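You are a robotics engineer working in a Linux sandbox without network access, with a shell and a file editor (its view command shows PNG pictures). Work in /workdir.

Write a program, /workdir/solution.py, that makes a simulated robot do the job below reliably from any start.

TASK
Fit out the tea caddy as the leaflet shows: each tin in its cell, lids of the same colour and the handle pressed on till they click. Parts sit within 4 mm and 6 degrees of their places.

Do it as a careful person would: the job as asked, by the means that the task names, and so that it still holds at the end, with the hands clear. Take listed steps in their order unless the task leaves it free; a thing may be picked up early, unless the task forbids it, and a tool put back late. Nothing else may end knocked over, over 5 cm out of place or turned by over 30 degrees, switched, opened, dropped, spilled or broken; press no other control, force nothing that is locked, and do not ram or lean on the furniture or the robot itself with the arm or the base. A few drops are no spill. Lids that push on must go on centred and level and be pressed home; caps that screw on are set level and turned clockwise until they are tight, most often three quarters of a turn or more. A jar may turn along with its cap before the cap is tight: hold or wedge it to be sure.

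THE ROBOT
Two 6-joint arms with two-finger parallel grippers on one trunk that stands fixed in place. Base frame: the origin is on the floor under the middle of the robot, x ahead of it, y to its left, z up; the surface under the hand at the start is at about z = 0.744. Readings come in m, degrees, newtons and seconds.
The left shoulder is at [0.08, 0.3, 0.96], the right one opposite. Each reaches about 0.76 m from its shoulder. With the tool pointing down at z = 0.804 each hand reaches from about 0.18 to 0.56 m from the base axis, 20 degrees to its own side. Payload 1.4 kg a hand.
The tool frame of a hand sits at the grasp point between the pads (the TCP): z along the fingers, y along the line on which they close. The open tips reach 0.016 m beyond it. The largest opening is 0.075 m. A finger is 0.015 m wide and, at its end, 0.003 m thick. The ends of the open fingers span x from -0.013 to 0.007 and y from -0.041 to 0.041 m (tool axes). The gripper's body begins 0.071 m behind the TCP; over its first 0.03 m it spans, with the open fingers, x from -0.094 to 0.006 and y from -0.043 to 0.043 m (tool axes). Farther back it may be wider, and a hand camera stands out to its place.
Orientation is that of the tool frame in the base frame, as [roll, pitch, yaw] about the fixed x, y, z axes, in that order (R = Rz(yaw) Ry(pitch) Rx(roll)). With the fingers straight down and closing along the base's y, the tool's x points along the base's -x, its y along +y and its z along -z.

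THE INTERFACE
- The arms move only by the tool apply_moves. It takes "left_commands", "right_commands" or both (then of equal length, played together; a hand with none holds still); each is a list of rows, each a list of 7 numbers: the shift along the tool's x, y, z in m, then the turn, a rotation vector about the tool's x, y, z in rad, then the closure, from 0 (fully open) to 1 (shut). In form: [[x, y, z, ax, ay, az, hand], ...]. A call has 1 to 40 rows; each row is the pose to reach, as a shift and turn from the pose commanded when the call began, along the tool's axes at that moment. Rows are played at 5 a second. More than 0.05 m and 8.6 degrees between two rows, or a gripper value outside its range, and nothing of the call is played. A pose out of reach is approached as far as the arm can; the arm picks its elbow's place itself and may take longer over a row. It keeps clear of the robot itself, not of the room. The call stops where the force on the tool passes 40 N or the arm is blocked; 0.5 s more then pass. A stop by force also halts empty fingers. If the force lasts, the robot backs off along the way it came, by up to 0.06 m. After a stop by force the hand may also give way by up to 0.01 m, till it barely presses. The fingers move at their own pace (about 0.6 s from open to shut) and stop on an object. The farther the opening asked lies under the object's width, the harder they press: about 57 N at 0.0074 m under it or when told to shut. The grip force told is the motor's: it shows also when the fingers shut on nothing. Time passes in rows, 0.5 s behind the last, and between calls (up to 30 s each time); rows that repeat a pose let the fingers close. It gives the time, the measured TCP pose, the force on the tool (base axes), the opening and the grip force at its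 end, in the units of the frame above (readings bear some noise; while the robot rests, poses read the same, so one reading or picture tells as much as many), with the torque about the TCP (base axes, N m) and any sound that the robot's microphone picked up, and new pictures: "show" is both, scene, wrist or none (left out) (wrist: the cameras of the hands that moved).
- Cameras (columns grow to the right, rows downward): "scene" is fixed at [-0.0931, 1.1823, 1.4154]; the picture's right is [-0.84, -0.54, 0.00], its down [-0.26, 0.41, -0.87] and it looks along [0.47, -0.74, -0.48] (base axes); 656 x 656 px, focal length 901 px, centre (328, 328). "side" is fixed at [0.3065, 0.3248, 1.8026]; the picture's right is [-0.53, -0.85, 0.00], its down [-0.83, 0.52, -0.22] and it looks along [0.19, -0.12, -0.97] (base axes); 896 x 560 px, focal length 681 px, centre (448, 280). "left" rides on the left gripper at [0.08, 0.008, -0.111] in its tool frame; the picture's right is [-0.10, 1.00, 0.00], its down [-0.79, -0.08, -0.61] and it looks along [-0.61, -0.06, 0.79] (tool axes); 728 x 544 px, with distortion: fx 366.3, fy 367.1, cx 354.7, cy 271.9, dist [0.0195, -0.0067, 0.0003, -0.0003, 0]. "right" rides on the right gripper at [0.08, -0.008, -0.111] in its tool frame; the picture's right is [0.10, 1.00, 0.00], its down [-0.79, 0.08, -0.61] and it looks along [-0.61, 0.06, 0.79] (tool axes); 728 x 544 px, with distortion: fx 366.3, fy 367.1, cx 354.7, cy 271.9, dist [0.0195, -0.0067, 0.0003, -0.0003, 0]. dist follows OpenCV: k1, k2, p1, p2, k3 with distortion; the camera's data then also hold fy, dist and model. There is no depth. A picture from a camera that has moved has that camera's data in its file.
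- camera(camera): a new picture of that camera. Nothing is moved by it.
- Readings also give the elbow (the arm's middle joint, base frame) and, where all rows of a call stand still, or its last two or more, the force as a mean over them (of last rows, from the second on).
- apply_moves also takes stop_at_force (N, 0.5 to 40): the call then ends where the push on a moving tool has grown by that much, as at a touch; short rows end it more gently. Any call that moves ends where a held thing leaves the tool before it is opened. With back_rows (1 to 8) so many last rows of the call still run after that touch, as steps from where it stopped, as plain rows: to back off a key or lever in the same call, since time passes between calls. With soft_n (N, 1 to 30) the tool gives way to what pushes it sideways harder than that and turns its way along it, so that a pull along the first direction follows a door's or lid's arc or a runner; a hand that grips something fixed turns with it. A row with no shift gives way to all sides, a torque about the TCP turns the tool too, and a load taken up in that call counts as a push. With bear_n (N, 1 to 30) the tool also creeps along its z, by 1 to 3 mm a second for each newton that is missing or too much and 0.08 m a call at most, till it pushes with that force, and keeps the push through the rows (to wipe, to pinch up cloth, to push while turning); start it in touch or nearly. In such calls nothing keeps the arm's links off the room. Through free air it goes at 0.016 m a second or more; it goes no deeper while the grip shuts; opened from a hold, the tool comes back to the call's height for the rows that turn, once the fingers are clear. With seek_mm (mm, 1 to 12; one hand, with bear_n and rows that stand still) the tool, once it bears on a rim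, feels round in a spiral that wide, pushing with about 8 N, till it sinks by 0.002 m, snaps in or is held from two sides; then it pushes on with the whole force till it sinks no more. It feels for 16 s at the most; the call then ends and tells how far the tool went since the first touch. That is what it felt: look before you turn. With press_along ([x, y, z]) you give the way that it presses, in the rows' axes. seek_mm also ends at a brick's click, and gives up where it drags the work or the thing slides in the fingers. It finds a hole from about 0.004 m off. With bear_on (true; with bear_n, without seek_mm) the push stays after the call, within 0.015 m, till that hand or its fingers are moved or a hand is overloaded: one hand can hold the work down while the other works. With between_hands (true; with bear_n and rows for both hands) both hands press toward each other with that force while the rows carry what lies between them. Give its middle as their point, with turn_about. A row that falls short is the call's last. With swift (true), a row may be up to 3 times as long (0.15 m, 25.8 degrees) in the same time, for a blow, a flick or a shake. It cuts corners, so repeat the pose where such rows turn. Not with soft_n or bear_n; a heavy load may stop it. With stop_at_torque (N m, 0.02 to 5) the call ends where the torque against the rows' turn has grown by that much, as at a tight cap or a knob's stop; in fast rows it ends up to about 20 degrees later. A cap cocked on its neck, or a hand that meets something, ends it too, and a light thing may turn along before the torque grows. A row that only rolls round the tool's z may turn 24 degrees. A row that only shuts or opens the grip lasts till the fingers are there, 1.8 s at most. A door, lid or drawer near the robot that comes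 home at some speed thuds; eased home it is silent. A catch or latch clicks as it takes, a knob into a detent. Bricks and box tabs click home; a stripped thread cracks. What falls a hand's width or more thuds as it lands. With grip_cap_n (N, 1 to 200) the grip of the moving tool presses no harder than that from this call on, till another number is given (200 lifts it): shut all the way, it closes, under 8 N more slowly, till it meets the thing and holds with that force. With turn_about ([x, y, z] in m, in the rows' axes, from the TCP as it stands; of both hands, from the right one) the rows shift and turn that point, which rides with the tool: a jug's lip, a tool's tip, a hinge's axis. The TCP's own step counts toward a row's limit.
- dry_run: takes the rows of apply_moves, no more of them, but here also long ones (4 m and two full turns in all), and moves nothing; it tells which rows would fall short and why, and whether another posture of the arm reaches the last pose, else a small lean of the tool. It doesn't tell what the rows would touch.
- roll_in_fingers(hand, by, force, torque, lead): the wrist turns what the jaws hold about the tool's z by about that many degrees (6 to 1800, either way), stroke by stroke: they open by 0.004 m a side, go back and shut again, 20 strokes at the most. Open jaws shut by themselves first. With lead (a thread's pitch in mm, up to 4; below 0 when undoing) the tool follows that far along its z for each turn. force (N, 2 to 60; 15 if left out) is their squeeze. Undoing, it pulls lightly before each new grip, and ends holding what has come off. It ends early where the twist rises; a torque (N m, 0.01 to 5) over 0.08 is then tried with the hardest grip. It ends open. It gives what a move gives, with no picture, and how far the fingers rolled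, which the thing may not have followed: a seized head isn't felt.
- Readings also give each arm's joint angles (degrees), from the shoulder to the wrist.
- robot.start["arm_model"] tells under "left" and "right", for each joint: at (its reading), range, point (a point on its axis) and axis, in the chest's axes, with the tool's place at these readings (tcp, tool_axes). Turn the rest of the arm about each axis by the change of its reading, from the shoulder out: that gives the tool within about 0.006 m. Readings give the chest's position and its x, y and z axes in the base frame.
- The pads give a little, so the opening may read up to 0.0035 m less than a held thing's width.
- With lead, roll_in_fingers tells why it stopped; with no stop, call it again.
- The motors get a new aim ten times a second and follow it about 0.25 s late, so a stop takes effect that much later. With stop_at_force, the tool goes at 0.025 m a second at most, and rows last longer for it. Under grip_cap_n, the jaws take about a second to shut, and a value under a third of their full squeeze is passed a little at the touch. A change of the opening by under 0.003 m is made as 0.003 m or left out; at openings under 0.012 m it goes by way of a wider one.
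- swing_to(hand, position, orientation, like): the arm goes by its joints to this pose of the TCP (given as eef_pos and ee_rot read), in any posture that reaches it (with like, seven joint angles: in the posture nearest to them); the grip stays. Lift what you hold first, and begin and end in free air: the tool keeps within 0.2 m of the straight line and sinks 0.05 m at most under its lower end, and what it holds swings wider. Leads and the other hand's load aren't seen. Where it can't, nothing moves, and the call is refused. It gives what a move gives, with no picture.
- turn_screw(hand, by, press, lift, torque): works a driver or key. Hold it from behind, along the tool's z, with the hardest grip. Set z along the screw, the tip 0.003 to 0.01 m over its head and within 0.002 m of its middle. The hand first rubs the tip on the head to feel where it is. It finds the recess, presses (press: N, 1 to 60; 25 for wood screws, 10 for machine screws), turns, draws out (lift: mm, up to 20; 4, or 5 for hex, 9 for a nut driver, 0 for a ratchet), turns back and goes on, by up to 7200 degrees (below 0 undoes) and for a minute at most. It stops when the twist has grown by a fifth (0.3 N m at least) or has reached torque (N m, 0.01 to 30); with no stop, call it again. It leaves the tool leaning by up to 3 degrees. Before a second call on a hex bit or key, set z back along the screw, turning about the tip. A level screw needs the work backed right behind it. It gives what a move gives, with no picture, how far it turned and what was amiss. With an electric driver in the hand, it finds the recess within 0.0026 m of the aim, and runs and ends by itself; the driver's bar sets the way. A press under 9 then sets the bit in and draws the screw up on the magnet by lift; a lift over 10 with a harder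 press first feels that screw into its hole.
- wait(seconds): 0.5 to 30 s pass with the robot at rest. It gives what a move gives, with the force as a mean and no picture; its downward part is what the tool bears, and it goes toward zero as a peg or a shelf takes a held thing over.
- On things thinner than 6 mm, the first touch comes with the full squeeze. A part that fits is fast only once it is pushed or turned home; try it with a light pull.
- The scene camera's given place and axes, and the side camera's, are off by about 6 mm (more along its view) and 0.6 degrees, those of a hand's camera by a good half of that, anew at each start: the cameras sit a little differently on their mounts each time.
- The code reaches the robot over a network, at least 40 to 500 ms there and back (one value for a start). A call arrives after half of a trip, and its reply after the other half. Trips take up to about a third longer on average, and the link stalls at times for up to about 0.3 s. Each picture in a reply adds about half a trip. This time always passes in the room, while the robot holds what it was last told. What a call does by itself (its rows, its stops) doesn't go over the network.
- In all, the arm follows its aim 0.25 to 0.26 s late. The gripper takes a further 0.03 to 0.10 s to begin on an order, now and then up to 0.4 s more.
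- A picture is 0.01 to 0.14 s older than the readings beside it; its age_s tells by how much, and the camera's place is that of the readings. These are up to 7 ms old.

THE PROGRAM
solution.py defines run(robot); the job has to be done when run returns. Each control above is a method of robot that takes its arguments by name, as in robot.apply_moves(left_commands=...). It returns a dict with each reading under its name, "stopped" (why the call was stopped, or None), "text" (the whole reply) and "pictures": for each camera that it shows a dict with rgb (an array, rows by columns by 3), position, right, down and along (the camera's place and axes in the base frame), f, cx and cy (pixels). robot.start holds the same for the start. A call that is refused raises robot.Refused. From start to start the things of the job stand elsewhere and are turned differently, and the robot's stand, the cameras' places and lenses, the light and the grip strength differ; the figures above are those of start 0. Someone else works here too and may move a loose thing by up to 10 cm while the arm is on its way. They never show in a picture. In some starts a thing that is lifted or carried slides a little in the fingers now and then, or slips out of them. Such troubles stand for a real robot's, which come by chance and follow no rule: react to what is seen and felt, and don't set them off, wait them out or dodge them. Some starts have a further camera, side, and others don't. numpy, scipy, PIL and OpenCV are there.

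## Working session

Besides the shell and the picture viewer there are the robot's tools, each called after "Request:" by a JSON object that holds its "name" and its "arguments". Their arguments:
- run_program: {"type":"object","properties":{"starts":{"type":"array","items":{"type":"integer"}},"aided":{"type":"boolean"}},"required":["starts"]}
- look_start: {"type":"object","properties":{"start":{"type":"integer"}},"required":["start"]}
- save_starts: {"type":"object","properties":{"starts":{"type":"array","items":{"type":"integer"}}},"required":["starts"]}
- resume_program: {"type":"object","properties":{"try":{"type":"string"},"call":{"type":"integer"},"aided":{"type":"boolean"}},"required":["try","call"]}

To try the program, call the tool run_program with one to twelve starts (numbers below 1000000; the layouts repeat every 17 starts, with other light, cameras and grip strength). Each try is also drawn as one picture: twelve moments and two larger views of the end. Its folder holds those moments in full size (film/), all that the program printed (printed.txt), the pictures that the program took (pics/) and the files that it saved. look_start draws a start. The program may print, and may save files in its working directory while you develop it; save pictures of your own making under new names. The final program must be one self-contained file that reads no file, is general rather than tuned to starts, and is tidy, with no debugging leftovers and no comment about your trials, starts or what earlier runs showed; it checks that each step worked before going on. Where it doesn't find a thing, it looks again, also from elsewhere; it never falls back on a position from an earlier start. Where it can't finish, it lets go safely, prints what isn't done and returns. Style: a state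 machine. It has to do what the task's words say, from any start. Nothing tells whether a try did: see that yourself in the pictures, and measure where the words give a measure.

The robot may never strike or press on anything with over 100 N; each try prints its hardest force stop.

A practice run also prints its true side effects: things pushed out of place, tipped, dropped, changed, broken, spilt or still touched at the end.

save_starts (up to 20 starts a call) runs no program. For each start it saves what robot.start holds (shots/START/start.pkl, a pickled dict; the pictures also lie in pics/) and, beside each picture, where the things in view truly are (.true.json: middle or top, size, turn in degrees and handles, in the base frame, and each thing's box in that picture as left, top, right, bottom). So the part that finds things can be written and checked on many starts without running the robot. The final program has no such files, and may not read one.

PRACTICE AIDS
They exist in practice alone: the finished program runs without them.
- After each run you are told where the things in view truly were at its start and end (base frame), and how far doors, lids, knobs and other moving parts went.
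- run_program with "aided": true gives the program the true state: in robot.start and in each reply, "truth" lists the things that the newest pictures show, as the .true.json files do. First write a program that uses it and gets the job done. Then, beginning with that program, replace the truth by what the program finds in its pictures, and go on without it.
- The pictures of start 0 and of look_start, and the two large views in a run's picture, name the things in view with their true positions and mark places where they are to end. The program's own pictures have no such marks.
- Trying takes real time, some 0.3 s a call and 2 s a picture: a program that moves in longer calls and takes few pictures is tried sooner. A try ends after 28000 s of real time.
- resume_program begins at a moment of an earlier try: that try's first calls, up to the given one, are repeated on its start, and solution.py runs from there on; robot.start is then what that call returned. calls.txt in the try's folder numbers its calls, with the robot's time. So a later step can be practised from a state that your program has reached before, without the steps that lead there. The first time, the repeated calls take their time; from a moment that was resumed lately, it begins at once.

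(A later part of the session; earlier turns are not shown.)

```bash
cd /workdir && cat src/g_planner.py src/e_lookout.py
```

```text
# ---------------------------------------------------------------- postures and paths

DOWN = np.diag([-1.0, 1, -1, 1])
PAD_POINT = np.array([2.0, 0, 9])
FINGER_END = np.array([(7, 0, 15.9), (-3.9, 0, 15.9), (-16.7, 0, 2.1)])
TRUNK = Shape([box((-100, 125), 420, (830, 895))])


def slanted(tilt):
    """The tool pointing down, with its fingers swung by the tilt towards x."""
    return turn("y", -np.asarray(tilt, float)) @ DOWN


def stand_by(hand, bearing, out, height, yaw=0, tilt=0, roll=0):
    """A posture high over the table, given about the shoulder in degrees and millimetres."""
    place = shift(*SHOULDER[hand]) @ turn("z", bearing * DEG) @ shift(out, 0, height)
    return inverse(hand, place @ turn("z", yaw * DEG) @ slanted(tilt * DEG) @ turn("x", roll * DEG))


REST = {"left": stand_by("left", 25, 200, 30), "right": stand_by("right", -20, 200, 30)}


def finger_probes(opening):
    """Points on the fingers, and the margins that they are to keep."""
    depths = np.array([15.9, 12, 8, 3, -3, -11, -20, -30, -42, -54, -68])
    back = np.interp(-depths, (-15.9, -2.1, 35, 53), (-3.9, -16.7, -50, -96))
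    thick = np.interp(-depths, (-15.9, 0, 11, 54), (2.9, 5.6, 7.6, 25))
    points = np.vstack([np.c_[7 + share * (back - 7), side * (opening / 2 + layer * thick), depths]
                        for share, layer in ((0, 0), (0, 1), (0.5, 1), (1, 1), (1, 0)) for side in SIDES])
    points = np.vstack([points, grid((7, -45, -96), (-43, -20, 0, 20, 43), (-66, -84))])
    return points, 0.05 * (15.9 - points[:, 2])


def hand_clearance(world, hand, joints, opening, ignoring=(), load=None):
    """For each posture, the least room around the arm and what it holds, and the lowest points that were tried."""
    tool = world.tool_at(hand, joints)
    points, margins = finger_probes(opening)
    if load:
        outline = carry(world.bodies[load].pose, SHAPES[load].fixed_edges[::3, :3])
        points, margins = np.vstack([points, outline]), np.r_[margins, np.zeros(len(outline))]
    centres, radii = spheres(hand, joints + world.joint_error(hand, joints), ARM_SPHERES[2:])
    points = np.concatenate([carry(tool, points), carry(world.base_error(hand), centres)], -2)
    margins = np.r_[margins, radii]
    names = [name for name in SHAPES if name in world.bodies and name not in (*ignoring, load)]
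    gaps = np.minimum(world.clearance(points, names, margins + 24), points[..., 2] - world.pose("table")[2, 3])
    return (np.minimum(gaps, TRUNK.distance(points)) - margins).min(-1), points - np.outer(margins, (0, 0, 1))


def posture_cost(joints):
    """Grows as a joint nears its limit or the elbow straightens."""
    room = np.minimum(leeway(joints), (joints[..., 2] - LOWEST[2]) / 2.5) / DEG
    return np.where(room > 0.5, 6 * np.exp(-np.abs(room) / 3), np.inf)


class Planner:
    """Finds postures and paths that keep clear of everything known."""

    def __init__(self, world, ground):
        self.world, self.ground = world, ground

    def load(self, hand):
        return next(iter(self.world.riders(hand)), None)

    def crowding(self, hand, joints, opening, ignoring=(), load=None):
        """A cost for each posture that grows as the hand nears something."""
        gap, points = hand_clearance(self.world, hand, joints, opening, ignoring, load)
        clutter = (self.ground.clutter(points) + self.world.pose("table")[2, 3] - points[..., 2]).max(-1)
        return np.where(gap > 0.3, 6 * np.exp(-np.abs(gap) / 2.5), np.inf) + np.maximum(clutter, 0) / 5

    def descent(self, hand, tools, lift):
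        """Postures on the way down to these poses of the tool, the last first."""
        low, middle, high = (self.world.joints_for(hand, shift(z=height) @ tools) for height in (0, lift / 2, lift))
        return low, high, middle, high - 3 * DEG * LIFT, high - 6 * DEG * LIFT

    def pose_costs(self, hand, tools, opening, lift, ignoring=()):
        """The cost of coming down to each of these poses of the tool."""
        postures = self.descent(hand, tools, lift)
        costs = np.maximum(posture_cost(postures[0]), posture_cost(postures[1]))
        for joints in postures:
            alive = np.isfinite(costs)
            if alive.any():
                cost = posture_cost(joints[alive]) + self.crowding(hand, joints[alive], opening, ignoring)
                costs[alive] = np.maximum(costs[alive], cost)
        return costs

    def arm_gap(self, hand, joints, other_joints):
        (own, own_radii), (other, other_radii) = (spheres(name, angles, ARM_SPHERES + HAND_SPHERES)
                                                  for name, angles in ((hand, joints), (OTHER[hand], other_joints)))
        return (norm(own[..., None, :] - other, axis=-1) - own_radii[:, None] - other_radii).min((-1, -2))

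    def levelled(self, hand, path):
        """The path with the wrist turned so that a load leans no more than at its ends."""
        tools = forward(hand, path)
        up = unit(np.linspace(tools[0, 2, :3], tools[-1, 2, :3], len(path)))
        twist = np.cross(up, tools[:, 2, :3])
        pivot = shift(*inv(FLANGE)[:3, 3])
        turned = inverse(hand, tools @ pivot @ to_pose(np.c_[0 * twist, twist]) @ inv(pivot))
        return np.clip(turned, np.minimum(LOWEST, path), np.maximum(HIGHEST, path))

    def route(self, hand, goal, opening):
        """A low path to a posture that has room all the way."""
        start, load = self.world.stance[hand][0], self.load(hand)
        best, best_cost = None, np.inf
        for height, drawn_in in product((0, 30, 60, 100, 150, 220), (False, True)):
            first, last = raised(start, max(0, height - self.lead(hand, start, goal))), \
                raised(goal, max(0, height - self.lead(hand, goal, start)))
            detour = [np.r_[end[0], REST[hand][1:4], end[4:]] for end in (first, last)] if drawn_in else []
            across = between(first, *detour, last)
            path = np.vstack([between(start, first)[:-1], self.levelled(hand, across) if load else across,
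                              between(last, goal)[1:]])
            gap, points = hand_clearance(self.world, hand, path, opening, load=load)
            clutter = (self.ground.clutter(points) + self.world.pose("table")[2, 3] - points[..., 2]).max(-1)
            gap = np.minimum(gap, self.arm_gap(hand, path, self.world.stance[OTHER[hand]][0]))
            away = [norm(points[..., :2] - points[end, :, :2], axis=-1).max(1) for end in (0, -1)]
            wanted = np.minimum(16, np.minimum(gap[0] + 0.2 * away[0], gap[-1] + 0.2 * away[1]) - 2)
            cost = (height / 50 + 3 * drawn_in + 2 * max(0, (wanted - gap).max())
                    + max(0, clutter.max() - max(clutter[0], clutter[-1], -15)) / 4)
            if cost < best_cost and gap.min() > min(3, gap[0] - 2, gap[-1] - 2):
                best, best_cost = path, cost
            if best_cost < height / 50 + 0.5:
                break
        if best is None:
            raise Setback("no free path")
        return best

    @staticmethod
    def lead(hand, joints, other):
        """How much higher the tool is in the one posture than in the other."""
        return max(0, forward(hand, joints)[2, 3] - forward(hand, other)[2, 3])

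    def viewpoint(self, hand, picture, points, axis, others):
        """A posture from which the camera sees the points about along the axis, clear of the other arm's postures."""
        world, count, middle = self.world, 3000, points.mean(0)
        bearing = np.arctan2(*(middle - SHOULDER[hand])[1::-1]) + RANDOM.uniform(-1.5, 1.5, count)
        distance = RANDOM.uniform(220, 420, count)
        aim = to_pose(np.c_[np.zeros((count, 3)), RANDOM.uniform((-0.55, 0.15, -1), (0.55, 0.6, 1), (count, 3))])
        tools = (shift(*middle) @ turn("z", bearing) @ slanted(RANDOM.uniform(0.2, 1.15, count)) @ shift(z=-distance)
                 @ aim @ shift(*-world.bodies[picture.camera].pose[:3, 3]))
        joints = world.joints_for(hand, tools)
        good = leeway(joints) > 5 * DEG
        for other in others:
            good[good] = self.arm_gap(hand, joints[good], other) > 35
        views = middle - carry(tools[good], [world.bodies[picture.camera].pose[:3, 3]])[:, 0]
        merits = np.minimum(np.abs(unit(views) @ axis), 0.75) - distance[good] / 1000
        order = np.argsort(-merits)[:300]
        order = order[self.crowding(hand, joints[good][order], 10) < 0.004][:50]
        trial, best, best_score = world.copy(), None, -np.inf
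        for posture, merit in zip(joints[good][order], merits[order]):
            trial.stance.update({hand: (posture, 0), OTHER[hand]: (others[0], 0)})
            score = merit + 1.5 * trial.in_sight(picture, points).mean()
            if score > best_score:
                best, best_score = posture, score
        return best


# ---------------------------------------------------------------- finding things

MOUNT_DOUBT, FIXED_CAMERA_DOUBT = spread(2.5, 2.5, 3, 0.35, 0.35, 0.35), spread(6, 6, 10, 0.6, 0.6, 0.6)
TABLE_HEIGHT, TABLE_DOUBT = 742.0, spread(z=8)
SLOT_PLAY, SEATED = spread(0.7, 0.4, 0.1, 1.2, 0.05, 0.3), spread(0, 0, 0.3, 0.3, 0.3, 0.3)
NUDGE, SLIP = spread(4, 4, yaw=2.5), spread(4, 0.2, 4, 0.5, 6, 0.5)
ON_TABLE = ("caddy", "rack", *LIDS, *TINS)


def painted(picture, shape, poses, up=(0, 0, 1)):
    """For poses before the camera: which paint spots face it, have their colour, and have that colour around them."""
    tests = []
    for colour, spots in shape.paint.items():
        facing = shape.distance(spots + 4 * unit(inv(poses)[..., None, :3, 3] - spots)) > 1.9
        around = spots + 25 * unit((spots - shape.spots.mean(0)) * (1 - np.abs(up)))
        tests.append([facing, *(picture.has_colour(colour, picture.project(carry(poses, points)))
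                                for points in (spots, around))])
    return np.concatenate(tests, -1)


class Lookout:
    """Keeps the world in step with the pictures, and finds the things that are new or have moved."""

    def __init__(self, world):
        self.world = world
        self.sightings = dict.fromkeys(SHAPES, 0)
        self.label_votes = 0.0
        world.put("table", None, shift(z=TABLE_HEIGHT), TABLE_DOUBT)

    def study(self, picture, wanted=()):
        """Takes in a picture and returns the things seen in it, but for those in the hands."""
        world = self.world
        self.calibrate(picture)
        seen, doubted = self.confirm(picture, [name for name in SHAPES if name in world.bodies
                                               and world.bodies[name].parent not in HANDS])
        if len(doubted) > max(2, len(seen)) and picture.hand:
            world.loosen(picture.hand + " offset", np.diag((0.4 * OFFSET_DOUBT) ** 2))
        more, doubted = self.confirm(picture, doubted)
        seen += more
        for name in SHAPES:
            if doubted.get(name, 1) < 0.45:
                self.sightings[name] = 0
            loose = name in ON_TABLE and (name not in world.bodies or world.bodies[name].parent == "table")
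            if loose and name not in seen and (name in doubted or name in wanted or not self.sightings[name]):
                seen += [name] * self.search(picture, name, name in wanted)
        if "caddy" in seen:
            self.read_label(picture)
        return seen

    def calibrate(self, picture):
        world, hand = self.world, picture.hand
        if picture.camera not in world.bodies:
            if hand:
                mount = inv(forward(hand, world.stance[hand][0])) @ picture.told_pose
                world.put(picture.camera, hand, mount, MOUNT_DOUBT)
            else:
                world.put(picture.camera, None, picture.told_pose, FIXED_CAMERA_DOUBT)
        if hand:
            match = world.match(picture, hand + " gripper")
            if match.score > 0.65 and match.surprise < 30:
                world.absorb(picture, hand + " gripper", match)

    def paint(self, picture, name, match, trust):
        """The share of the paint in sight that has its colour; with little in sight, the trust counts."""
        facing, coloured, _ = painted(picture, SHAPES[name], match.pose)
        spots = carry(self.world.pose(picture.camera) @ match.pose, SHAPES[name].spots)
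        facing &= self.world.in_sight(picture, spots, name) & (SHAPES[name].distance(SHAPES[name].spots) < 1)
        return ((facing & coloured).sum() + 4 * trust) / (facing.sum() + 4)

    def confirm(self, picture, names):
        """The things seen where expected, and the scores of those that fit badly although in plain view."""
        world, seen, doubted = self.world, [], {}
        for name in names:
            body, match, moved = world.bodies[name], world.match(picture, name), False
            held, edge_on = body.parent in HANDS, name in RACKED and body.parent == picture.hand
            mishap = SLIP * (not edge_on) if held else level(body.pose, NUDGE) * (body.parent == "table")
            if mishap.any() and (match.share > 0.4 or match.extent > 60) and (match.score < 0.55 or match.surprise > 25):
                wider = world.match(picture, name, mishap)
                gain = wider.score - match.score - 0.005 * (wider.surprise - match.surprise)
                if gain > 0.1 and wider.score > (0.55 if held else 0.65):
                    match, moved = wider, True
            plausible = match.score and match.surprise < 30 and (held or self.paint(picture, name, match, 1) > 0.35)
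            enough = 0.45 if (held or lean(body.pose) > 1) and match.share > 0.6 else 0.58
            if plausible and match.score > enough and (match.share > 0.25 or match.extent > 35):
                if moved:
                    world.loosen(name, mishap)
                    for hand in {picture.hand, body.parent} & set(HANDS):
                        world.loosen(hand + " play", np.diag((3 * PLAY_DOUBT) ** 2))
                world.absorb(picture, name, match, 4 * SLIP * edge_on)
                self.sightings[name] += 1
                seen.append(name)
            elif match.share > 0.6:
                doubted[name] = match.score * plausible
        return seen, doubted

    def candidates(self, picture, name, rest):
        """Free places on the table at which the picture has the colours of the thing, if it rests so."""
        shape, camera = SHAPES[name], self.world.relation("table", picture.camera)[0]
        colour, spots = next(iter(shape.paint.items()))
        pixels = grid(*(range(0, size, 3) for size in picture.size))
        pixels = pixels[picture.has_colour(colour, pixels)]
        if len(pixels) < 8:
            return []
        rays = rotate(camera, picture.rays(RANDOM.permutation(pixels)[:400]))
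        rays = rays[rays[:, 2] < -0.1]
        places = camera[:3, 3] + rays * (carry(rest, spots)[:, 2].mean() - camera[2, 3]) / rays[:, 2:]
        others = [other for other in self.world.riders("table") if other != name and self.sightings[other] > 1]
        places = places[self.world.clearance(carry(self.world.pose("table"), places * (1, 1, 0) + (0, 0, 3)), others, 9) > 5]
        turning = 0 if shape.rings and not lean(rest) else 1 / shape.radius
        places[:, 2] = RANDOM.uniform(-np.pi, np.pi, len(places)) * shape.radius
        for width in shape.radius * np.array([0.3, 0.15, 0.08, 0.04, 0]):
            if not len(places):
                return []
            poses = shift(*places[:, :2].T) @ turn("z", places[:, 2] * turning) @ rest
            facing, coloured, around = painted(picture, shape, inv(camera) @ poses, rest[2, :3])
            scores, kept = (facing & coloured).sum(1) / (facing.sum(1) + 2) - 0.7 * around.mean(1), []
            while len(kept) < 4 and scores.max() > (0.15 if width else 0.4):
                kept.append(scores.argmax())
                scores[norm((places - places[kept[-1]]) * (1, 1, turning > 0), axis=1) < shape.radius] = 0
            places = np.repeat(places[kept], 50, 0)
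            places += width * RANDOM.normal(size=places.shape) * (np.arange(len(places)) % 50 > 0)[:, None]
        return list(poses[kept])

    def try_pose(self, picture, name, pose):
        """How well a thing and what it bears fit the picture near a pose on the table, that pose made good, and the match."""
        trial = self.world.copy()
        self.place(trial, name, pose, spread(5, 5, yaw=10 if lean(pose) > 0.1 else 4 * (not SHAPES[name].rings)))
        match = trial.match(picture, name)
        if not match.score or match.share < 0.55 and match.extent < 90 or self.paint(picture, name, match, 0) < 0.55:
            return 0, pose, match
        trial.absorb(picture, name, match)
        riders = [trial.match(picture, part) for part in trial.riders(name) if match.score > 0.6]
        score = np.mean([match.score, *(rider.score + 0.08 for rider in riders if rider.share > 0.4)])
        return min(score, match.score), trial.bodies[name].pose, match

    def search(self, picture, name, fallen):
        poses = self.candidates(picture, name, np.eye(4))
        if name == "caddy" and name in self.world.bodies:
            poses = [pose @ turn("z", np.pi * (pose[:3, 0] @ self.world.pose(name)[:3, 0] < 0)) for pose in poses]
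        if fallen and name in TINS:
            poses += [pose @ inv(TOPPLED) @ turn("z", yaw * DEG) @ TOPPLED
                      for pose in self.candidates(picture, name, TOPPLED) for yaw in range(0, 360, 90)]
        for keep in (2, 1):
            fits = sorted((self.try_pose(picture, name, pose) for pose in poses), key=lambda fit: -fit[0])
            poses = [pose for score, pose, _ in fits[:keep] if score > 0.4]
        if not poses or fits[0][0] < (0.52 if lean(poses[0]) > 0.1 else 0.66):
            return False
        self.place(self.world, name, poses[0], spread(60, 60, yaw=30 * (lean(poses[0]) > 0.1 or not SHAPES[name].rings)))
        self.world.absorb(picture, name, fits[0][2])
        self.sightings[name] = 1
        return True

    @staticmethod
    def place(world, name, pose, covariance):
        world.put(name, "table", pose, level(pose, covariance), SHAPES[name])
        for part, slot in RACKED.items():
            if name == "rack" and part not in world.bodies:
                world.put(part, name, shift(0, slot, RACK_FLOOR), SLOT_PLAY, SHAPES[part])

    def read_label(self, picture):
        """Votes on whether the leaf label is on the wall that is taken for the caddy's front."""
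        for side in SIDES:
            spots = LABEL * (1, side, 1)
            if self.world.in_sight(picture, carry(self.world.pose("caddy"), spots)).all():
                pixels = picture.project(carry(self.world.relation(picture.camera, "caddy")[0], spots))
                if np.linalg.svd(pixels - pixels.mean(0))[1][1] > 10:
                    self.label_votes += side * (0.6 - picture.has_colour("wood", pixels).mean())


class Ground:
    """A map that tells bare table from its edge and from things that aren't part of the job."""
    STEP, CORNER, SIZE = 10, np.array([0, -900]), (110, 180)

    def __init__(self):
        self.cells = self.CORNER + self.STEP * grid(*map(range, self.SIZE))
        self.views, self.votes = np.zeros((2, len(self.cells)))
        self.reaches, self.heights = np.zeros((2, *self.SIZE))

    def study(self, world, picture):
        points = carry(world.pose("table"), np.c_[self.cells, np.ones(len(self.cells))])
        gap = world.clearance(points, [name for name in ON_TABLE if name in world.bodies], 80)
        seen = world.in_sight(picture, points)
        known = seen & (gap > 15) & (gap < 60)
        if known.sum() > 100:
            pixels = picture.project(carry(inv(world.pose(picture.camera)), points))
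            red, green, blue = np.log(picture.read(cv2.blur(picture.rgb, (3, 3)), pixels[None])[0] + 3.0).T
            blueness, redness, brightness = (v - np.median(v[known]) for v in (blue - green, red - green, green))
            bare = (blueness > -0.09) & (blueness < 0.2) & (np.abs(redness) < 0.15) & (brightness > -0.6)
            self.views += seen | (gap < 10)
            self.votes += (seen & bare) | (gap < 10)

    def finish(self, world):
        """Draws the maps; beyond the things' own outline, nothing is taken for table."""
        bare = ((self.votes > 0.35 * self.views) & (self.votes > 1)).reshape(self.SIZE)
        bare = cv2.medianBlur(bare.astype(np.uint8), 3)
        taken = (np.maximum.accumulate(bare) > bare) & (self.views > 1).reshape(self.SIZE)
        taken = cv2.morphologyEx(taken.astype(np.uint8), cv2.MORPH_OPEN, np.ones((3, 3)))
        self.heights = taken * np.minimum(40 + 1.6 * self.STEP * cv2.distanceTransform(taken, cv2.DIST_L2, 3), 260)
        corners = [carry(world.pose(name), SHAPES[name].solids[0]) for name in ON_TABLE if name in world.bodies]
        planes = ConvexHull(np.vstack([*corners, *SHOULDER.values()])[:, :2]).equations
        bare &= (self.cells @ planes[:, :2].T + planes[:, 2] < 20).all(1).reshape(self.SIZE)
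        self.reaches = self.STEP * cv2.distanceTransform(bare, cv2.DIST_L2, 3)

    def at(self, image, points):
        cell = np.clip(np.round((points[..., :2] - self.CORNER) / self.STEP), 0, np.subtract(self.SIZE, 1))
        return image[tuple(np.moveaxis(cell.astype(int), -1, 0))]

    def room(self, points):
        """How far the bare table reaches around each point."""
        return self.at(self.reaches, points)

    def clutter(self, points):
        """The likely height of whatever else stands at each point."""
        return self.at(self.heights, points)
```

```bash
cd /workdir && cat src/b_shapes.py; cat dev/tail.py dev/mk.sh dev/ed.py dev/lg.sh
```

```text
# ---------------------------------------------------------------- shapes

EDGE_SPACING = 4.0


class Shape:
    """Convex solids and what shows of them: lines, rings (radius, z), flanks (radius, z0, z1), spots of paint."""

    def __init__(self, solids, lines=(), rings=(), flanks=(), paint=None):
        self.solids = [np.array(solid, float) for solid in solids]
        self.lines, self.rings, self.flanks, self.paint = lines, rings, flanks, paint or {}
        corners = np.vstack(self.solids)
        self.low, self.high = corners.min(0), corners.max(0)
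        self.middle = (self.low + self.high) / 2
        self.radius = norm(corners - self.middle, axis=1).max()

    @staticmethod
    def sample(lines):
        samples = [np.zeros((0, 6))]
        for start, end in np.array(lines, float).reshape(-1, 2, 3):
            count = max(1, int(norm(end - start) / EDGE_SPACING))
            share = (np.arange(count)[:, None] + 0.5) / count
            samples.append(np.c_[start + share * (end - start), np.tile(unit(end - start), (count, 1))])
        return np.vstack(samples)

    @cached_property
    def fixed_edges(self):
        angle = np.arange(0, 360, 9) * DEG
        cos, sin, zero = np.cos(angle), np.sin(angle), 0 * angle
        return np.vstack([self.sample(self.lines)]
                         + [np.c_[radius * cos, radius * sin, z + zero, -sin, cos, zero] for radius, z in self.rings])

    @cached_property
    def spots(self):
        return np.vstack([*self.paint.values()])

    def edges(self, eye):
        """Points and directions of the edges as seen from the eye."""
        lines = []
        for (radius, bottom, top), side in product(self.flanks, SIDES):
            if norm(eye[:2]) > radius:
                angle = np.arctan2(eye[1], eye[0]) + side * np.arccos(radius / norm(eye[:2]))
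                lines.append([(radius * np.cos(angle), radius * np.sin(angle), z) for z in (bottom, top)])
        return np.vstack([self.fixed_edges, self.sample(lines)])

    @cached_property
    def faces(self):
        planes = [np.unique(ConvexHull(solid).equations.round(5), axis=0) for solid in self.solids]
        return np.vstack(planes), np.cumsum([0] + [len(p) for p in planes[:-1]])

    def distance(self, points):
        planes, starts = self.faces
        return np.maximum.reduceat(points @ planes[:, :3].T + planes[:, 3], starts, axis=-1).min(-1)

    def hides(self, points, eye, margin):
        planes, starts = self.faces
        outside = points @ planes[:, :3].T + planes[:, 3] - margin
        rate = (eye - points) @ planes[:, :3].T + 1e-9
        crossing = -outside / rate
        enter = np.maximum.reduceat(np.where(rate < 0, crossing, 0), starts, axis=1)
        leave = np.minimum.reduceat(np.where(rate > 0, crossing, 1), starts, axis=1)
        return (np.maximum(enter, 0) < np.minimum(leave, 1)).any(1)


def box(x, y, z):
    """Corners of a box; a single number stands for a span to both sides of zero."""
    return grid(*[(-span, span) if np.isscalar(span) else span for span in (x, y, z)])


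def wires(corners):
    corners = np.unique(corners, axis=0)
    return [(a, b) for k, a in enumerate(corners) for b in corners[:k] if (a != b).sum() == 1]


def drum(*rings):
    angles = np.arange(0, 360, 20) * DEG
    return np.array([(radius * np.cos(a), radius * np.sin(a), z) for radius, z in rings for a in angles])


RIM, FLOOR, PITCH = 44.0, 6.0, 59.2
RACK_TOP, RACK_FLOOR = 17.8, 5.0
DIVIDER_HEIGHT, TIN_HEIGHT, LID_HEIGHT, GRIP_HEIGHT = 38.0, 71.1, 14.0, 101.2


def caddy_shape():
    length, width, inner_length, inner_width, groove, depth = 105.0, 64.5, 86.4, 56.9, 3.15, 3.5
    solids = [box(length, width, (0, FLOOR))]
    lines = wires(box(length, width, (0, RIM))) + wires(box(inner_length, inner_width, (FLOOR, FLOOR)))
    for side in SIDES:
        solids += [box(length, (side * inner_width, side * width), (0, RIM)),
                   box((side * inner_length, side * length), width, (0, RIM))]
        lines += wires(box((side * 96.0, side * 101.4), 8.8, (RIM, RIM)))
        along = [-inner_length, *(x * PITCH / 2 + dx * groove for x, dx in product(SIDES, SIDES)), inner_length]
        across = [-inner_width, -groove, groove, inner_width]
        for stops, inward in (([(x, side * inner_width, RIM) for x in along], (0, side * depth, 0)),
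                              ([(side * inner_length, y, RIM) for y in across], (side * depth, 0, 0))):
            stops = np.array(stops)
            lines += [*stops.reshape(-1, 2, 3), *(stops[1:-1] + inward).reshape(-1, 2, 3)]
            lines += [(stop, (*stop[:2], FLOOR)) for stop in stops[1:-1]]
    return Shape(solids, lines, paint={"wood": grid(range(-96, 97, 32), range(-60, 61, 30), [RIM])})


def rack_shape():
    plate = box(108.1, (-95.9, 56.2), (0, RACK_TOP))
    paint = {"wood": grid(range(-54, 55, 18), (-80, -40, 0), [RACK_FLOOR + DIVIDER_HEIGHT]),
             "dark": np.vstack([grid((-100, -80, 80, 100), range(-88, -20, 20), [RACK_TOP]),
                                grid(range(-60, 61, 30), [-90], [RACK_TOP])])}
    return Shape([plate], wires(plate) + wires(box(102, (31.3, 49.2), (RACK_TOP, RACK_TOP))), paint=paint)


def divider_shape(length, notches, web):
    """A board with notches at the given places; the web is the span of height that they leave."""
    stops = [-length, *(x + side * 3.1 for x, side in product(notches, SIDES)), length]
    spans = [web if k % 2 else (0, DIVIDER_HEIGHT) for k in range(len(stops) - 1)]
    lower, upper = ([(x, span[k]) for *ends, span in zip(stops, stops[1:], spans) for x in ends] for k in (0, 1))
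    outline = [corner for corner in lower + upper[::-1] if (lower + upper).count(corner) == 1]
    lines = [((x0, y, z0), (x1, y, z1))
             for (x0, z0), (x1, z1) in zip(outline, outline[1:] + outline[:1]) for y in (-2.5, 2.5)]
    return Shape([box(ends, 2.5, span) for *ends, span in zip(stops, stops[1:], spans)],
                 lines + [((x, -2.5, z), (x, 2.5, z)) for x, z in outline],
                 paint={"wood": grid(np.linspace(4 - length, length - 4, 6), (-2.5, 2.5), (4, 19, 34))})


def handle_shape():
    legs = [box((side * 96.7, side * 100.7), 8, (0, GRIP_HEIGHT + 2)) for side in SIDES]
    bar, grip = (box(x, y, (GRIP_HEIGHT - z, GRIP_HEIGHT + z)) for x, y, z in ((100.7, 8, 2), (49.3, 8.9, 6.4)))
    return Shape([*legs, bar, grip], [line for solid in (*legs, bar, grip) for line in wires(solid)],
                 paint={"brown": np.vstack([grid(range(-44, 45, 11), (-8.9, 8.9), [GRIP_HEIGHT]),
                                            grid(range(-44, 45, 11), [0], [GRIP_HEIGHT + 6.4])])})


def tin_shape(colour):
    body = drum((25.2, 0), (25.2, 60.5), (23.6, 61.6))
    neck = drum((23.6, 61.6), (23.6, 68), (22, TIN_HEIGHT))
    return Shape([body, neck], rings=[(25.2, 1), (25.2, 40.3), (25.2, 58.6), (23.6, 61.6), (21.75, TIN_HEIGHT)],
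                 flanks=[(25.2, 1, 58)], paint={colour: drum((25.2, 6), (25.2, 20), (25.2, 34))})


def lid_shape(colour):
    return Shape([drum((25.7, 0), (25.7, 12.7), (24.3, LID_HEIGHT))], rings=[(25.7, -0.3), (25.7, 12.7)],
                 flanks=[(25.7, 0, 12)], paint={colour: drum((22, LID_HEIGHT), (12, LID_HEIGHT), (25.7, 7))})


def gripper_shape(opening):
    """A finger's corners are given as x, the distance behind the pad's face, and z."""
    tip, knee, hip = (7.05, 2.85, 15.9), (7.15, 7.6, -11.15), (7.5, 25.1, -53.9)
    heel, ankle, root = (-3.85, 0, 15.9), (-16.65, 0, 2.1), (-50.05, 2.25, -35)
    waist = [knee, (7, 0, -11), (-28, 1, -11), (-28, 7, -11)]
    pieces = [[tip, (7, 0, 15.9), heel, (-3.85, 2.8, 15.9), ankle, *waist],
              [*waist, root, hip, (7, 2, -54), (-68, 3, -54), (-68, 25, -54)]]
    outline = np.array([(tip, knee), (knee, hip), ((7.05, 0, 15.9), heel), (heel, ankle), (ankle, root)])
    solids = [box((-96, 6), 43, (-84, -66)), drum((29, -84), (29, -195)) - (44, 0, 0)]
    lines = []
    for side in SIDES:
        solids += [(np.array(piece) + (0, opening / 2, 0)) * (1, side, 1)
                   for piece in (*pieces, box((-96, 7.4), (2, 25), (-68, -54)))]
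        lines += list((outline + (0, opening / 2, 0)) * (1, side, 1))
    return Shape(solids + [box((-96, 7.4), opening / 2 + 3, (-70, -62))], lines)


ARM_SPHERES = ((1, (0, 0, 130), 50), (2, (0, 0, 0), 55), (2, (55, 0, 45), 50), (2, (120, 0, 55), 42),
               (2, (185, 0, 60), 42), (3, (0, 0, 0), 48), (3, (74, 0, 0), 42), (3, (74, 0, 68), 40),
               (6, (-44, 0, -110), 40), (6, (30, 0, -122), 22), (6, (88, 0, -120), 25))
HAND_SPHERES = ((6, (0, 0, -5), 42), *((6, (x, y, -60), 42) for x in (-20, -70) for y in (-30, 30)))


def spheres(hand, joints, table):
    """Centres and radii of spheres that are given by link, place and radius."""
    poses = links(hand, joints)
    return (np.concatenate([carry(poses[link], [place]) for link, place, _ in table], -2),
            np.array([radius for *_, radius in table]))


# ---------------------------------------------------------------- the parts, as the leaflet shows them

CELLS = dict(zip(("green", "red", "yellow", "blue", "orange", "purple"),
                 grid((PITCH / 2, -PITCH / 2), (-PITCH, 0, PITCH))[:, ::-1]))
DIVIDERS = ("long divider", "first short divider", "second short divider")
TINS = tuple(colour + " tin" for colour in CELLS)
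LIDS = tuple(colour + " lid" for colour in CELLS)
RACKED = dict(zip((*DIVIDERS, "handle"), (0, -40, -80, 40)))
SHAPES = {"caddy": caddy_shape(), "rack": rack_shape(),
          **{colour + " lid": lid_shape(colour) for colour in CELLS},
          **{colour + " tin": tin_shape(colour) for colour in CELLS},
          DIVIDERS[0]: divider_shape(89.0, (-PITCH / 2, PITCH / 2), (0, 18.2)),
          **{name: divider_shape(59.4, (0,), (19.9, DIVIDER_HEIGHT)) for name in DIVIDERS[1:]},
          "handle": handle_shape()}
TOPPLED = shift(z=25.2) @ turn("y", 90 * DEG) @ shift(z=-20)
LABEL = grid(range(-12, 13, 3), [-66], range(13, 32, 3))


# ================================================================ dev only
import pickle as _pk, time as _tm, traceback as _tb, sys as _sys, builtins as _bi
np.set_printoptions(precision=1, suppress=True, linewidth=200)
_LOG = []; _N = [0]; _TXT = []; _J = []; _T = [0]
def say(*a):
    _TXT.append('[%d %.0f] ' % (_N[0], _T[0]) + ' '.join(('%.2f' % x) if isinstance(x, float) else str(x) for x in a))
def print(*a):
    say('PRINT', *a)
    if 'Not done' in a[0] or 'fitted out' in a[0]: _bi.print(a[0][:60], '| moves', _J[0].moves, 'setbacks', _J[0].setbacks)
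class _Spy:
    def __init__(s, r): s._r = r; s.start = r.start; s.Refused = r.Refused; s._rec('start', {}, r.start)
    def _rec(s, f, kw, rep):
        rep = dict(rep); rep['pictures'] = {c: {k: v for k, v in d.items() if k != 'rgb'} for c, d in (rep.get('pictures') or {}).items()}
        _T[0] = rep.get('time_s', _T[0])
        _LOG.append(dict(n=_N[0], f=f, kw=kw, r=rep, by=_sys._getframe(4).f_code.co_name if f != 'start' else ''))
    def __getattr__(s, f):
        def call(*a, **kw):
            _snap()
            if _N[0] > 1000: raise RuntimeError('too many calls')
            _N[0] += 1; rep = getattr(s._r, f)(*a, **kw); s._rec(f, kw, rep)
            snd = [l for l in rep['text'].split('\n') if l and not l.startswith(('time_s', 'left', 'right', 'chest', 'truth')) and 'png' not in l and 'icture' not in l]
            if rep.get('stopped') or snd: say('REPLY', rep.get('stopped'), str(snd)[:300])
            if _N[0] % 10 == 0: _dump(_N[0] % 200 == 0)
            return rep
        return call
def _state(w):
    return dict(bodies={n: (b.parent, b.pose) for n, b in w.bodies.items()}, spans=dict(w.spans), values=deepcopy(w.values), cov=w.covariance.astype(np.float64), stance=dict(w.stance), slack=deepcopy(w.slack))
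def _snap():
    if _J:
        j = _J[0]; w = j.world
        _LOG[-1].update(cmd=dict(j.arms.command), poses={n: w.pose(n) for n in [*w.bodies, *HANDS]}, parents={n: b.parent for n, b in w.bodies.items()}, bias=deepcopy(j.arms.bias), fric=deepcopy(j.arms.extra_friction))
def _dump(full=True):
    if full: _pk.dump(_LOG, open('log.pkl', 'wb'))
    open('log.txt', 'w').write('\n'.join(_TXT) + '\n')
def _wrap(cls, name, before=None, after=None):
    f = getattr(cls, name)
    def g(s, *a, **k):
        if before: before(s, *a, **k)
        r = f(s, *a, **k)
        if after: after(s, r, *a, **k)
        return r
    setattr(cls, name, g)
def _short(n): return ''.join(x[:2] if i == 0 else x[0].upper() for i, x in enumerate(n.split()))
def _mis(j):
    m = j.move
    if not m or m.name not in j.world.bodies: return ''
    r = inv(j.seat_pose()) @ j.world.pose(m.name)
    return '%s lean %s' % (j.misfit()[:1 if SHAPES[m.name].rings else 2].ravel(), r[:2, 2] / DEG) if norm(r[:3, 3]) < 70 else ''
def _chosen(j, r):
    m = j.move
    if r is State.REACH:
        g = j.seat_pose() @ m.handling.grips[0, 0]
        say('== MOVE', m.name, m.hand, '->', m.seat.parent, 'cost %.1f tilt %.0f' % (m.cost, np.arccos(-m.grip[2, 2]) / DEG), 'from', j.world.pose(m.name)[:2, 3].round(), 'to', j.seat_pose()[:2, 3].round())
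def _pre(j, pics, *a, **k): _LOG[-1]['world'] = _state(j.world)
_wrap(Job, 'choose', after=_chosen)
_wrap(Job, 'study', _pre, lambda j, r, p, *a, **k: say('  look', ''.join(x.camera[0] for x in p), ' '.join(_short(n) for n in SHAPES if n in r and (not j.move or n in (j.move.name, j.move.seat.parent, 'caddy', 'rack'))), len(r), _mis(j)))
_wrap(Job, 'survey', after=lambda j, r: _pk.dump((j.ground.views, j.ground.votes), open('map.pkl', 'wb')))
for _s in State:
    if _s.value not in ('choose', 'done'): _wrap(Job, _s.value, lambda j, s=_s: say(s.name))
def _err(A, hand, tool):
    _LOG[-1]['goal'] = tool; return A.slopes(hand) @ (A.world.joints_for(hand, tool) - A.joints(hand))
_S = [0]
_wrap(Arms, 'go', after=lambda A, r, hand, tool, *a, **k: say('  go', _err(A, hand, tool), _mis(_J[0])))
_wrap(Arms, 'settle', lambda *a, **k: _S.__setitem__(0, _N[0]), lambda A, r, hand, tool, *a, **k: say('  settle', _N[0] - _S[0], a[0], _err(A, hand, tool)))
_wrap(Arms, 'dip', after=lambda A, r, hand, d: say('  dip', _mis(_J[0])))
_wrap(Arms, 'push', after=lambda A, r, hand, p, *F: say('  push', np.array(F[-1]), 'felt', A.reply[hand + '_contact_force'], _mis(_J[0])))
_wrap(Arms, 'work_fingers', after=lambda A, r, hand, o: say('  fingers', o, A.opening(hand), A.reply.get(hand + '_grasp_force')))
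def main(job): job.run()
def run(robot):
    job = Job(_Spy(robot)); _J.append(job)
    try: main(job)
    except Exception: say(_tb.format_exc()); _bi.print(_tb.format_exc()[-300:])
    finally: _snap(); _dump()
#!/bin/bash
cd /workdir; cat src/[a-y]_*.py "$@" > solution.py; python -m py_compile solution.py && wc -l solution.py
def sub(path, a, b):
    path=path if path.startswith('/') else '/workdir/'+path
    s=open(path).read(); assert s.count(a)==1,(path,a,s.count(a)); open(path,'w').write(s.replace(a,b))
def between(path, a, b, new):
    """replace from the start of a up to the start of b"""
    path=path if path.startswith('/') else '/workdir/'+path
    s=open(path).read(); assert s.count(a)==1,(path,a,s.count(a)); i=s.index(a); j=s.index(b,i+1) if b else len(s); open(path,'w').write(s[:i]+new+s[j:])
A,B,C,D,E,F,G,H,J=['src/%s.py'%n for n in 'a_geometry b_shapes c_picture d_world e_lookout f_arms g_planner h_strategy j_job'.split()]
#!/bin/bash
# lg.sh run from to : compact log between call numbers
awk -v a=$2 -v b=$3 '{n=substr($1,2)+0; if (n>=a && n<=b) print}' /workdir/runs/$1/log.txt | sed -E 's/^\[([0-9]+) [0-9]+\]/\1/; s/ +/ /g; s/\[ /[/g; s/ \]/]/g; s/-0\.([] ])/0\1/g; s/\.([] ])/\1/g; s/([[ -])0\./\1./g' | cut -c1-${4:-170}
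```

```bash
cd /workdir && cat src/d_world.py; sed -n 1,60p src/a_geometry.py
```

```text
# ---------------------------------------------------------------- what is where

def spread(x=0.0, y=0.0, z=0.0, roll=0.0, pitch=0.0, yaw=0.0):
    """The covariance for standard deviations in millimetres and degrees."""
    return np.diag(np.array([x, y, z, roll * DEG, pitch * DEG, yaw * DEG]) ** 2)


def level(pose, covariance):
    """A covariance that is given in level axes, in those of a body with this pose."""
    axes = adjoint(inv(pose) @ shift(*pose[:3, 3]))
    return axes @ covariance @ axes.T


JOINT_OFFSET, OFFSET_DOUBT = np.array([[0, 0.26, 0, 0, 0, 0], [0.5, 0.35, 0.3, 2.5, 2, 2]]) * DEG
JOINT_SAG, SAG_DOUBT = np.array([[0, 0.35, -0.1, 2.26, 0, 0], [0.6, 0.25, 0.2, 0.45, 0, 0]]) * DEG
BACKLASH, PLAY_DOUBT = np.array([[0.18, 0.05, 0.02, 0.05, 0.08, 0.07], [0.09, 0.05, 0.05, 0.09, 0.13, 0.07]]) * DEG
BASE_PITCH, BASE_DOUBT = -0.66 * DEG, spread(3, 3, 2.5, 0.25, 0.35)
BASE_PER_WRIST_OFFSET = 245.0
MODEL_ERROR = spread(0.12, 0.12, 0.12, 0.08, 0.08, 0.08)


@dataclass
class Body:
    parent: str
    pose: np.ndarray
    shape: Shape


@dataclass
class Match:
    """A shape fitted to a picture: its pose before the camera and how firmly the picture tells that."""
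    score: float = 0.0
    share: float = 0.0
    extent: float = 0.0
    surprise: float = 0.0
    pose: np.ndarray = None
    information: np.ndarray = None
    pull: np.ndarray = None


class World:
    """A Kalman filter over the arms' errors, the cameras' mounts and the poses of the things."""

    def __init__(self, stance):
        self.bodies, self.spans, self.values, self.covariance = {}, {}, {}, np.zeros((0, 0))
        self.stance = dict(stance)
        self.slack = {hand: np.zeros(6) for hand in HANDS}
        for hand in HANDS:
            for name, value, doubt in (("offset", JOINT_OFFSET, OFFSET_DOUBT), ("sag", JOINT_SAG, SAG_DOUBT),
                                       ("play", np.zeros(6), PLAY_DOUBT)):
                self.values[f"{hand} {name}"] = value.copy()
                self.forget(f"{hand} {name}", np.diag(doubt ** 2))
            self.put(hand + " base", None, shift(*SHOULDER[hand]) @ turn("y", BASE_PITCH), BASE_DOUBT)
            self.put(hand + " gripper", hand, np.eye(4), spread(), gripper_shape(stance[hand][1]))
            coupling = np.eye(len(self.covariance))
            coupling[self.spans[hand + " base"].start, self.spans[hand + " offset"].start + 3] = BASE_PER_WRIST_OFFSET
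            self.covariance = coupling @ self.covariance @ coupling.T

    def copy(self):
        return deepcopy(self, {id(body.shape): body.shape for body in self.bodies.values()})

    def forget(self, name, covariance):
        if name not in self.spans:
            self.spans[name] = slice(len(self.covariance), len(self.covariance) + 6)
            self.covariance = np.pad(self.covariance, (0, 6))
        span = self.spans[name]
        self.covariance[span] = self.covariance[:, span] = 0
        self.covariance[span, span] = covariance

    def loosen(self, name, covariance):
        self.covariance[self.spans[name], self.spans[name]] += covariance

    def put(self, name, parent, pose, covariance, shape=None):
        known = self.bodies.get(name)
        self.bodies[name] = Body(parent, pose, shape or (known and known.shape))
        self.forget(name, covariance)

    def attach(self, name, parent):
        """Lets a body ride with another one from now on."""
        pose, slopes = self.relation(parent, name)
        change = np.eye(len(self.covariance))
        change[self.spans[name]] = slopes
        self.covariance = change @ self.covariance @ change.T
        self.bodies[name].parent, self.bodies[name].pose = parent, pose

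    def riders(self, parent):
        return [name for name, body in self.bodies.items() if body.parent == parent and name in SHAPES]

    def take_stance(self, stance):
        """Follows the arms to their joint angles and openings; a joint's play is drawn anew as it turns."""
        for hand, (joints, opening) in stance.items():
            span = self.spans[hand + " play"]
            change = joints - self.stance[hand][0]
            stretch = self.levers(hand, np.array([joints, self.stance[hand][0]]))[:, 0]
            kept = np.exp(-np.abs(change) / (2 * DEG) - SWING * np.ptp(stretch))
            self.slack[hand] = np.clip(self.slack[hand] - change, -BACKLASH, BACKLASH)
            self.values[hand + " play"] *= kept
            self.covariance[span] *= kept[:, None]
            self.covariance[:, span] *= kept
            self.loosen(hand + " play", np.diag((PLAY_DOUBT * (1 + 2 * SWING * stretch[0])) ** 2 * (1 - kept ** 2)))
            if opening != self.stance[hand][1]:
                self.bodies[hand + " gripper"].shape = gripper_shape(opening)
        self.stance = dict(stance)

    @staticmethod
    def levers(hand, joints):
        """What each joint's error grows with: the hand's leverage or, for the first, the stretch of the arm."""
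        swing, *poses, tool = links(hand, joints)
        weight = (tool @ shift(-44, 0, -100))[..., :2, 3]
        return np.stack([np.maximum(-joints[..., 2] / DEG - 35, 0) / 30,
                         *(((weight - pose[..., :2, 3]) * swing[..., :2, 0]).sum(-1) / 400 for pose in poses)], -1)

    def joint_error(self, hand, joints):
        """What the true joint angles have beyond their readings."""
        offset, play, sag = (self.values[f"{hand} {name}"] for name in ("offset", "play", "sag"))
        return offset + play + self.slack[hand] + sag * self.levers(hand, joints)

    def base_error(self, hand):
        return self.bodies[hand + " base"].pose @ shift(*-SHOULDER[hand])

    def tool_at(self, hand, joints):
        """Where the tool truly is at these readings."""
        return self.base_error(hand) @ forward(hand, joints + self.joint_error(hand, joints))

    def joints_for(self, hand, tool):
        """The readings at which the tool truly has this pose."""
        true = inverse(hand, inv(self.base_error(hand)) @ tool)
        return true - self.joint_error(hand, true - self.joint_error(hand, true))

    def locate(self, name):
        """A body's pose, and its motion in its own axes for a change of each unknown."""
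        slopes = np.zeros((6, len(self.covariance)))
        if name is None:
            return np.eye(4), slopes
        if name in HANDS:
            joints = self.stance[name][0]
            true = joints + self.joint_error(name, joints)
            slopes[:, self.spans[name + " offset"]] = slopes[:, self.spans[name + " play"]] = arm = jacobian(name, true)
            slopes[:, self.spans[name + " sag"]] = arm * self.levers(name, joints)
            slopes[:, self.spans[name + " base"]] = adjoint(inv(forward(name, true)) @ shift(*SHOULDER[name]))
            return self.tool_at(name, joints), slopes
        body = self.bodies[name]
        parent, slopes = self.locate(body.parent)
        slopes = adjoint(inv(body.pose)) @ slopes
        slopes[:, self.spans[name]] += np.eye(6)
        return parent @ body.pose, slopes

    def pose(self, name):
        if name is None:
            return np.eye(4)
        if name in HANDS:
            return self.tool_at(name, self.stance[name][0])
        return self.pose(self.bodies[name].parent) @ self.bodies[name].pose

    def relation(self, frame, name):
        (origin, origin_slopes), (pose, slopes) = self.locate(frame), self.locate(name)
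        relative = inv(origin) @ pose
        return relative, slopes - adjoint(inv(relative)) @ origin_slopes

    def doubt(self, frame, name):
        slopes = self.relation(frame, name)[1]
        return slopes @ self.covariance @ slopes.T

    def clearance(self, points, names, limit):
        """The distance, up to a limit, from each point to the nearest of these bodies."""
        gaps, limit = np.zeros(points.shape[:-1]) + limit, np.reshape(limit, (-1, 1))
        for name in names:
            shape, pose = self.bodies[name].shape, self.pose(name)
            corners = carry(pose, box(*zip(shape.low, shape.high)))
            near = ((points > corners.min(0) - limit) & (points < corners.max(0) + limit)).all(-1)
            if near.any():
                gaps[near] = np.minimum(gaps[near], shape.distance(carry(inv(pose), points[near])))
        return gaps

    def in_sight(self, picture, points, ignoring=None):
        """Which points lie in the picture with no body or arm before them."""
        camera = self.pose(picture.camera)
        eye, seen = camera[:3, 3], picture.shows(carry(inv(camera), points))
        sight, distance = unit(points - eye), norm(points - eye, axis=1, keepdims=True)
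        for hand in HANDS:
            if self.bodies[picture.camera].parent != hand:
                centres, radii = spheres(hand, self.stance[hand][0], ARM_SPHERES)
                nearest = eye + np.clip(sight @ (centres - eye).T, 0, distance)[..., None] * sight[:, None]
                seen &= (norm(nearest - centres, axis=2) > radii).all(1)
        for name, body in self.bodies.items():
            if body.shape and name != ignoring and seen.any():
                pose = self.pose(name)
                middle = carry(pose, [body.shape.middle])[0] - eye
                near = seen & (middle @ middle - (sight @ middle) ** 2 < (body.shape.radius + 2) ** 2)
                if near.any():
                    local = carry(inv(pose), np.vstack([eye, points[near]]))
                    seen[near] = ~body.shape.hides(local[1:], local[0], 1.0 if "gripper" in name else 0.3)
        return seen

    def visible_edges(self, picture, name, motion):
        """The edges in sight if the body had moved so, and their share of those that face the camera."""
        shape, pose = self.bodies[name].shape, self.pose(name) @ to_pose(motion)
        eye = (inv(pose) @ self.pose(picture.camera))[:3, 3]
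        edges = shape.edges(eye)
        edges = edges[~shape.hides(edges[:, :3], eye, -0.3)]
        seen = self.in_sight(picture, carry(pose, edges[:, :3]), name)
        return edges[seen], seen.sum() / max(len(seen), 1)

    def match(self, picture, name, slack=0):
        """Fits a body to a picture within what is known of its pose, widened by the slack."""
        pose, covariance = self.relation(picture.camera, name)[0], self.doubt(picture.camera, name) + MODEL_ERROR + slack
        edges, share = self.visible_edges(picture, name, np.zeros(6))
        if len(edges) < 12:
            return Match(share=share)
        matches = [self.refine(picture, name, pose, covariance, motion)
                   for motion in likely_motions(picture, pose, covariance, edges)]
        return max(matches, key=lambda match: match.score - 0.002 * match.surprise)

    def refine(self, picture, name, pose, covariance, motion):
        edges, share = self.visible_edges(picture, name, motion)
        if len(edges) < 12:
            return Match(share=share)
        prior, nudges = inv(covariance), np.vstack([np.zeros(6), np.diag([1e-2] * 3 + [1e-4] * 3)])
        for reach in (5, 3, 2, 1.5):
            pixels, normals, scale = picture.trace(pose @ to_pose(motion), edges)
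            distance, contrast = picture.nearest_edges(pixels, normals, reach)
            length = np.minimum(scale * EDGE_SPACING / 5, 1)
            moved = picture.project(carry(pose @ to_pose(motion) @ to_pose(nudges), edges[:, :3]))
            slopes = ((moved[1:] - moved[0]) * normals).sum(-1).T / np.diag(nudges[1:])
            misfit = distance
            for _ in range(4):
                weights = length * np.clip((contrast - 5) / 25, 0, 1) / (1 + (2 * misfit / reach) ** 2) ** 2 / 0.6 ** 2
                information = slopes.T @ (slopes * weights[:, None])
                step = solve(information + prior, slopes.T @ (weights * distance) - prior @ motion)
                misfit = distance - slopes @ step
            motion = to_vector(to_pose(motion) @ to_pose(step))
        support = picture.support((pixels + distance[:, None] * normals)[None], normals[None], 0)[0]
        agreement = np.minimum(2.5 * support, 1) / (1 + misfit ** 4)
        score = (agreement * length).sum() / (length.sum() + 2)
        return Match(score, share, length.sum(), motion @ prior @ motion, pose @ to_pose(motion), information,
                     slopes.T @ (weights * misfit))

    def absorb(self, picture, name, match, blur=0):
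        """Takes in a match, but not what it tells of motions within the blur."""
        total = np.zeros(len(self.covariance))
        for _ in range(3):
            pose, slopes = self.relation(picture.camera, name)
            motion = to_vector(inv(pose) @ match.pose)
            shared = self.covariance @ slopes.T
            gain = shared @ inv(np.eye(6) + match.information @ (slopes @ shared + MODEL_ERROR + blur))
            change = gain @ (match.information @ (motion + slopes @ total) + match.pull) - total
            total += change
            for key, value in self.values.items():
                value += change[self.spans[key]]
            for key, body in self.bodies.items():
                body.pose = body.pose @ to_pose(change[self.spans[key]])
            if norm(motion[:3]) < 2:
                break
        self.covariance -= gain @ match.information @ shared.T
        self.covariance = (self.covariance + self.covariance.T) / 2


def likely_motions(picture, pose, covariance, edges):
    """A coarse-to-fine search for the motions that bring a body's edges onto the picture's."""
    edges = edges[::1 + len(edges) // 130]
    root, prior = np.linalg.cholesky(covariance), inv(covariance)
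    pixels = picture.project(carry(pose @ to_pose(np.vstack([np.zeros(6), root.T])), edges[:, :3]))
    blur = np.sqrt(np.median(((pixels[1:] - pixels[0]) ** 2).sum((0, 2))))
    best, width = np.zeros((1, 6)), 1.3
    if blur < 1.5:
        return best
    top = int(np.clip(np.log2(blur / 1.5), 0, 3))
    for level in (top, *range(top, -1, -1)):
        motions = np.vstack([best, np.resize(best, (300, 6)) + width * RANDOM.normal(size=(300, 6)) @ root.T])
        pixels, normals, _ = picture.trace(pose @ to_pose(motions), edges)
        scores = picture.support(pixels, normals, level).mean(1) - 0.002 * (motions @ prior * motions).sum(1)
        kept = []
        while len(kept) < 8 and np.isfinite(scores.max()):
            kept.append(scores.argmax())
            scores[np.abs(pixels[:, ::8] - pixels[kept[-1], ::8]).mean((1, 2)) < 0.7 * 2 ** level] = -np.inf
        best, width = motions[kept], min(0.6, 1.5 * 2 ** level / blur)
    return np.vstack([best[:2], np.zeros(6)])
"""Fit out a tea caddy: dividers, six tins, their lids and the handle.

The hand cameras find the things and, by fitting their edges, calibrate the arms as the work goes
on. A planner picks hands and grips on a height map of the table, and a state machine carries out
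and checks each step. Lengths are in millimetres, angles in radians, poses are 4 x 4 matrices.
"""
from contextlib import suppress
from copy import deepcopy
from dataclasses import dataclass, replace
from enum import Enum
from functools import cached_property
from itertools import islice, product

import cv2
import numpy as np
from numpy.linalg import inv, norm, solve
from scipy.spatial import ConvexHull, KDTree
from scipy.spatial.transform import Rotation

DEG = np.pi / 180
SIDES = (-1, 1)
HANDS = ("left", "right")
FIXED_CAMERAS = ("side", "scene")
OTHER = {"left": "right", "right": "left"}
RANDOM = np.random.default_rng(0)


# ---------------------------------------------------------------- geometry

def shift(x=0.0, y=0.0, z=0.0):
    offset = np.stack(np.broadcast_arrays(x, y, z), -1)
    pose = np.tile(np.eye(4), offset.shape[:-1] + (1, 1))
    pose[..., :3, 3] = offset
    return pose


def turn(axis, angle):
    i, j = {"x": (1, 2), "y": (2, 0), "z": (0, 1)}[axis]
    pose = np.tile(np.eye(4), np.shape(angle) + (1, 1))
    pose[..., i, i] = pose[..., j, j] = np.cos(angle)
    pose[..., j, i] = np.sin(angle)
    pose[..., i, j] = -np.sin(angle)
    return pose


def to_pose(vector):
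    """The pose for a shift followed by a rotation vector."""
    vector = np.array(vector, float)
    pose = shift(*vector[..., :3].T)
    pose[..., :3, :3] = Rotation.from_rotvec(vector[..., 3:]).as_matrix()
    return pose


def to_vector(pose):
    return np.concatenate([pose[..., :3, 3], Rotation.from_matrix(pose[..., :3, :3]).as_rotvec()], -1)


def rotate(pose, vectors):
    return vectors @ np.swapaxes(pose[..., :3, :3], -1, -2)
```

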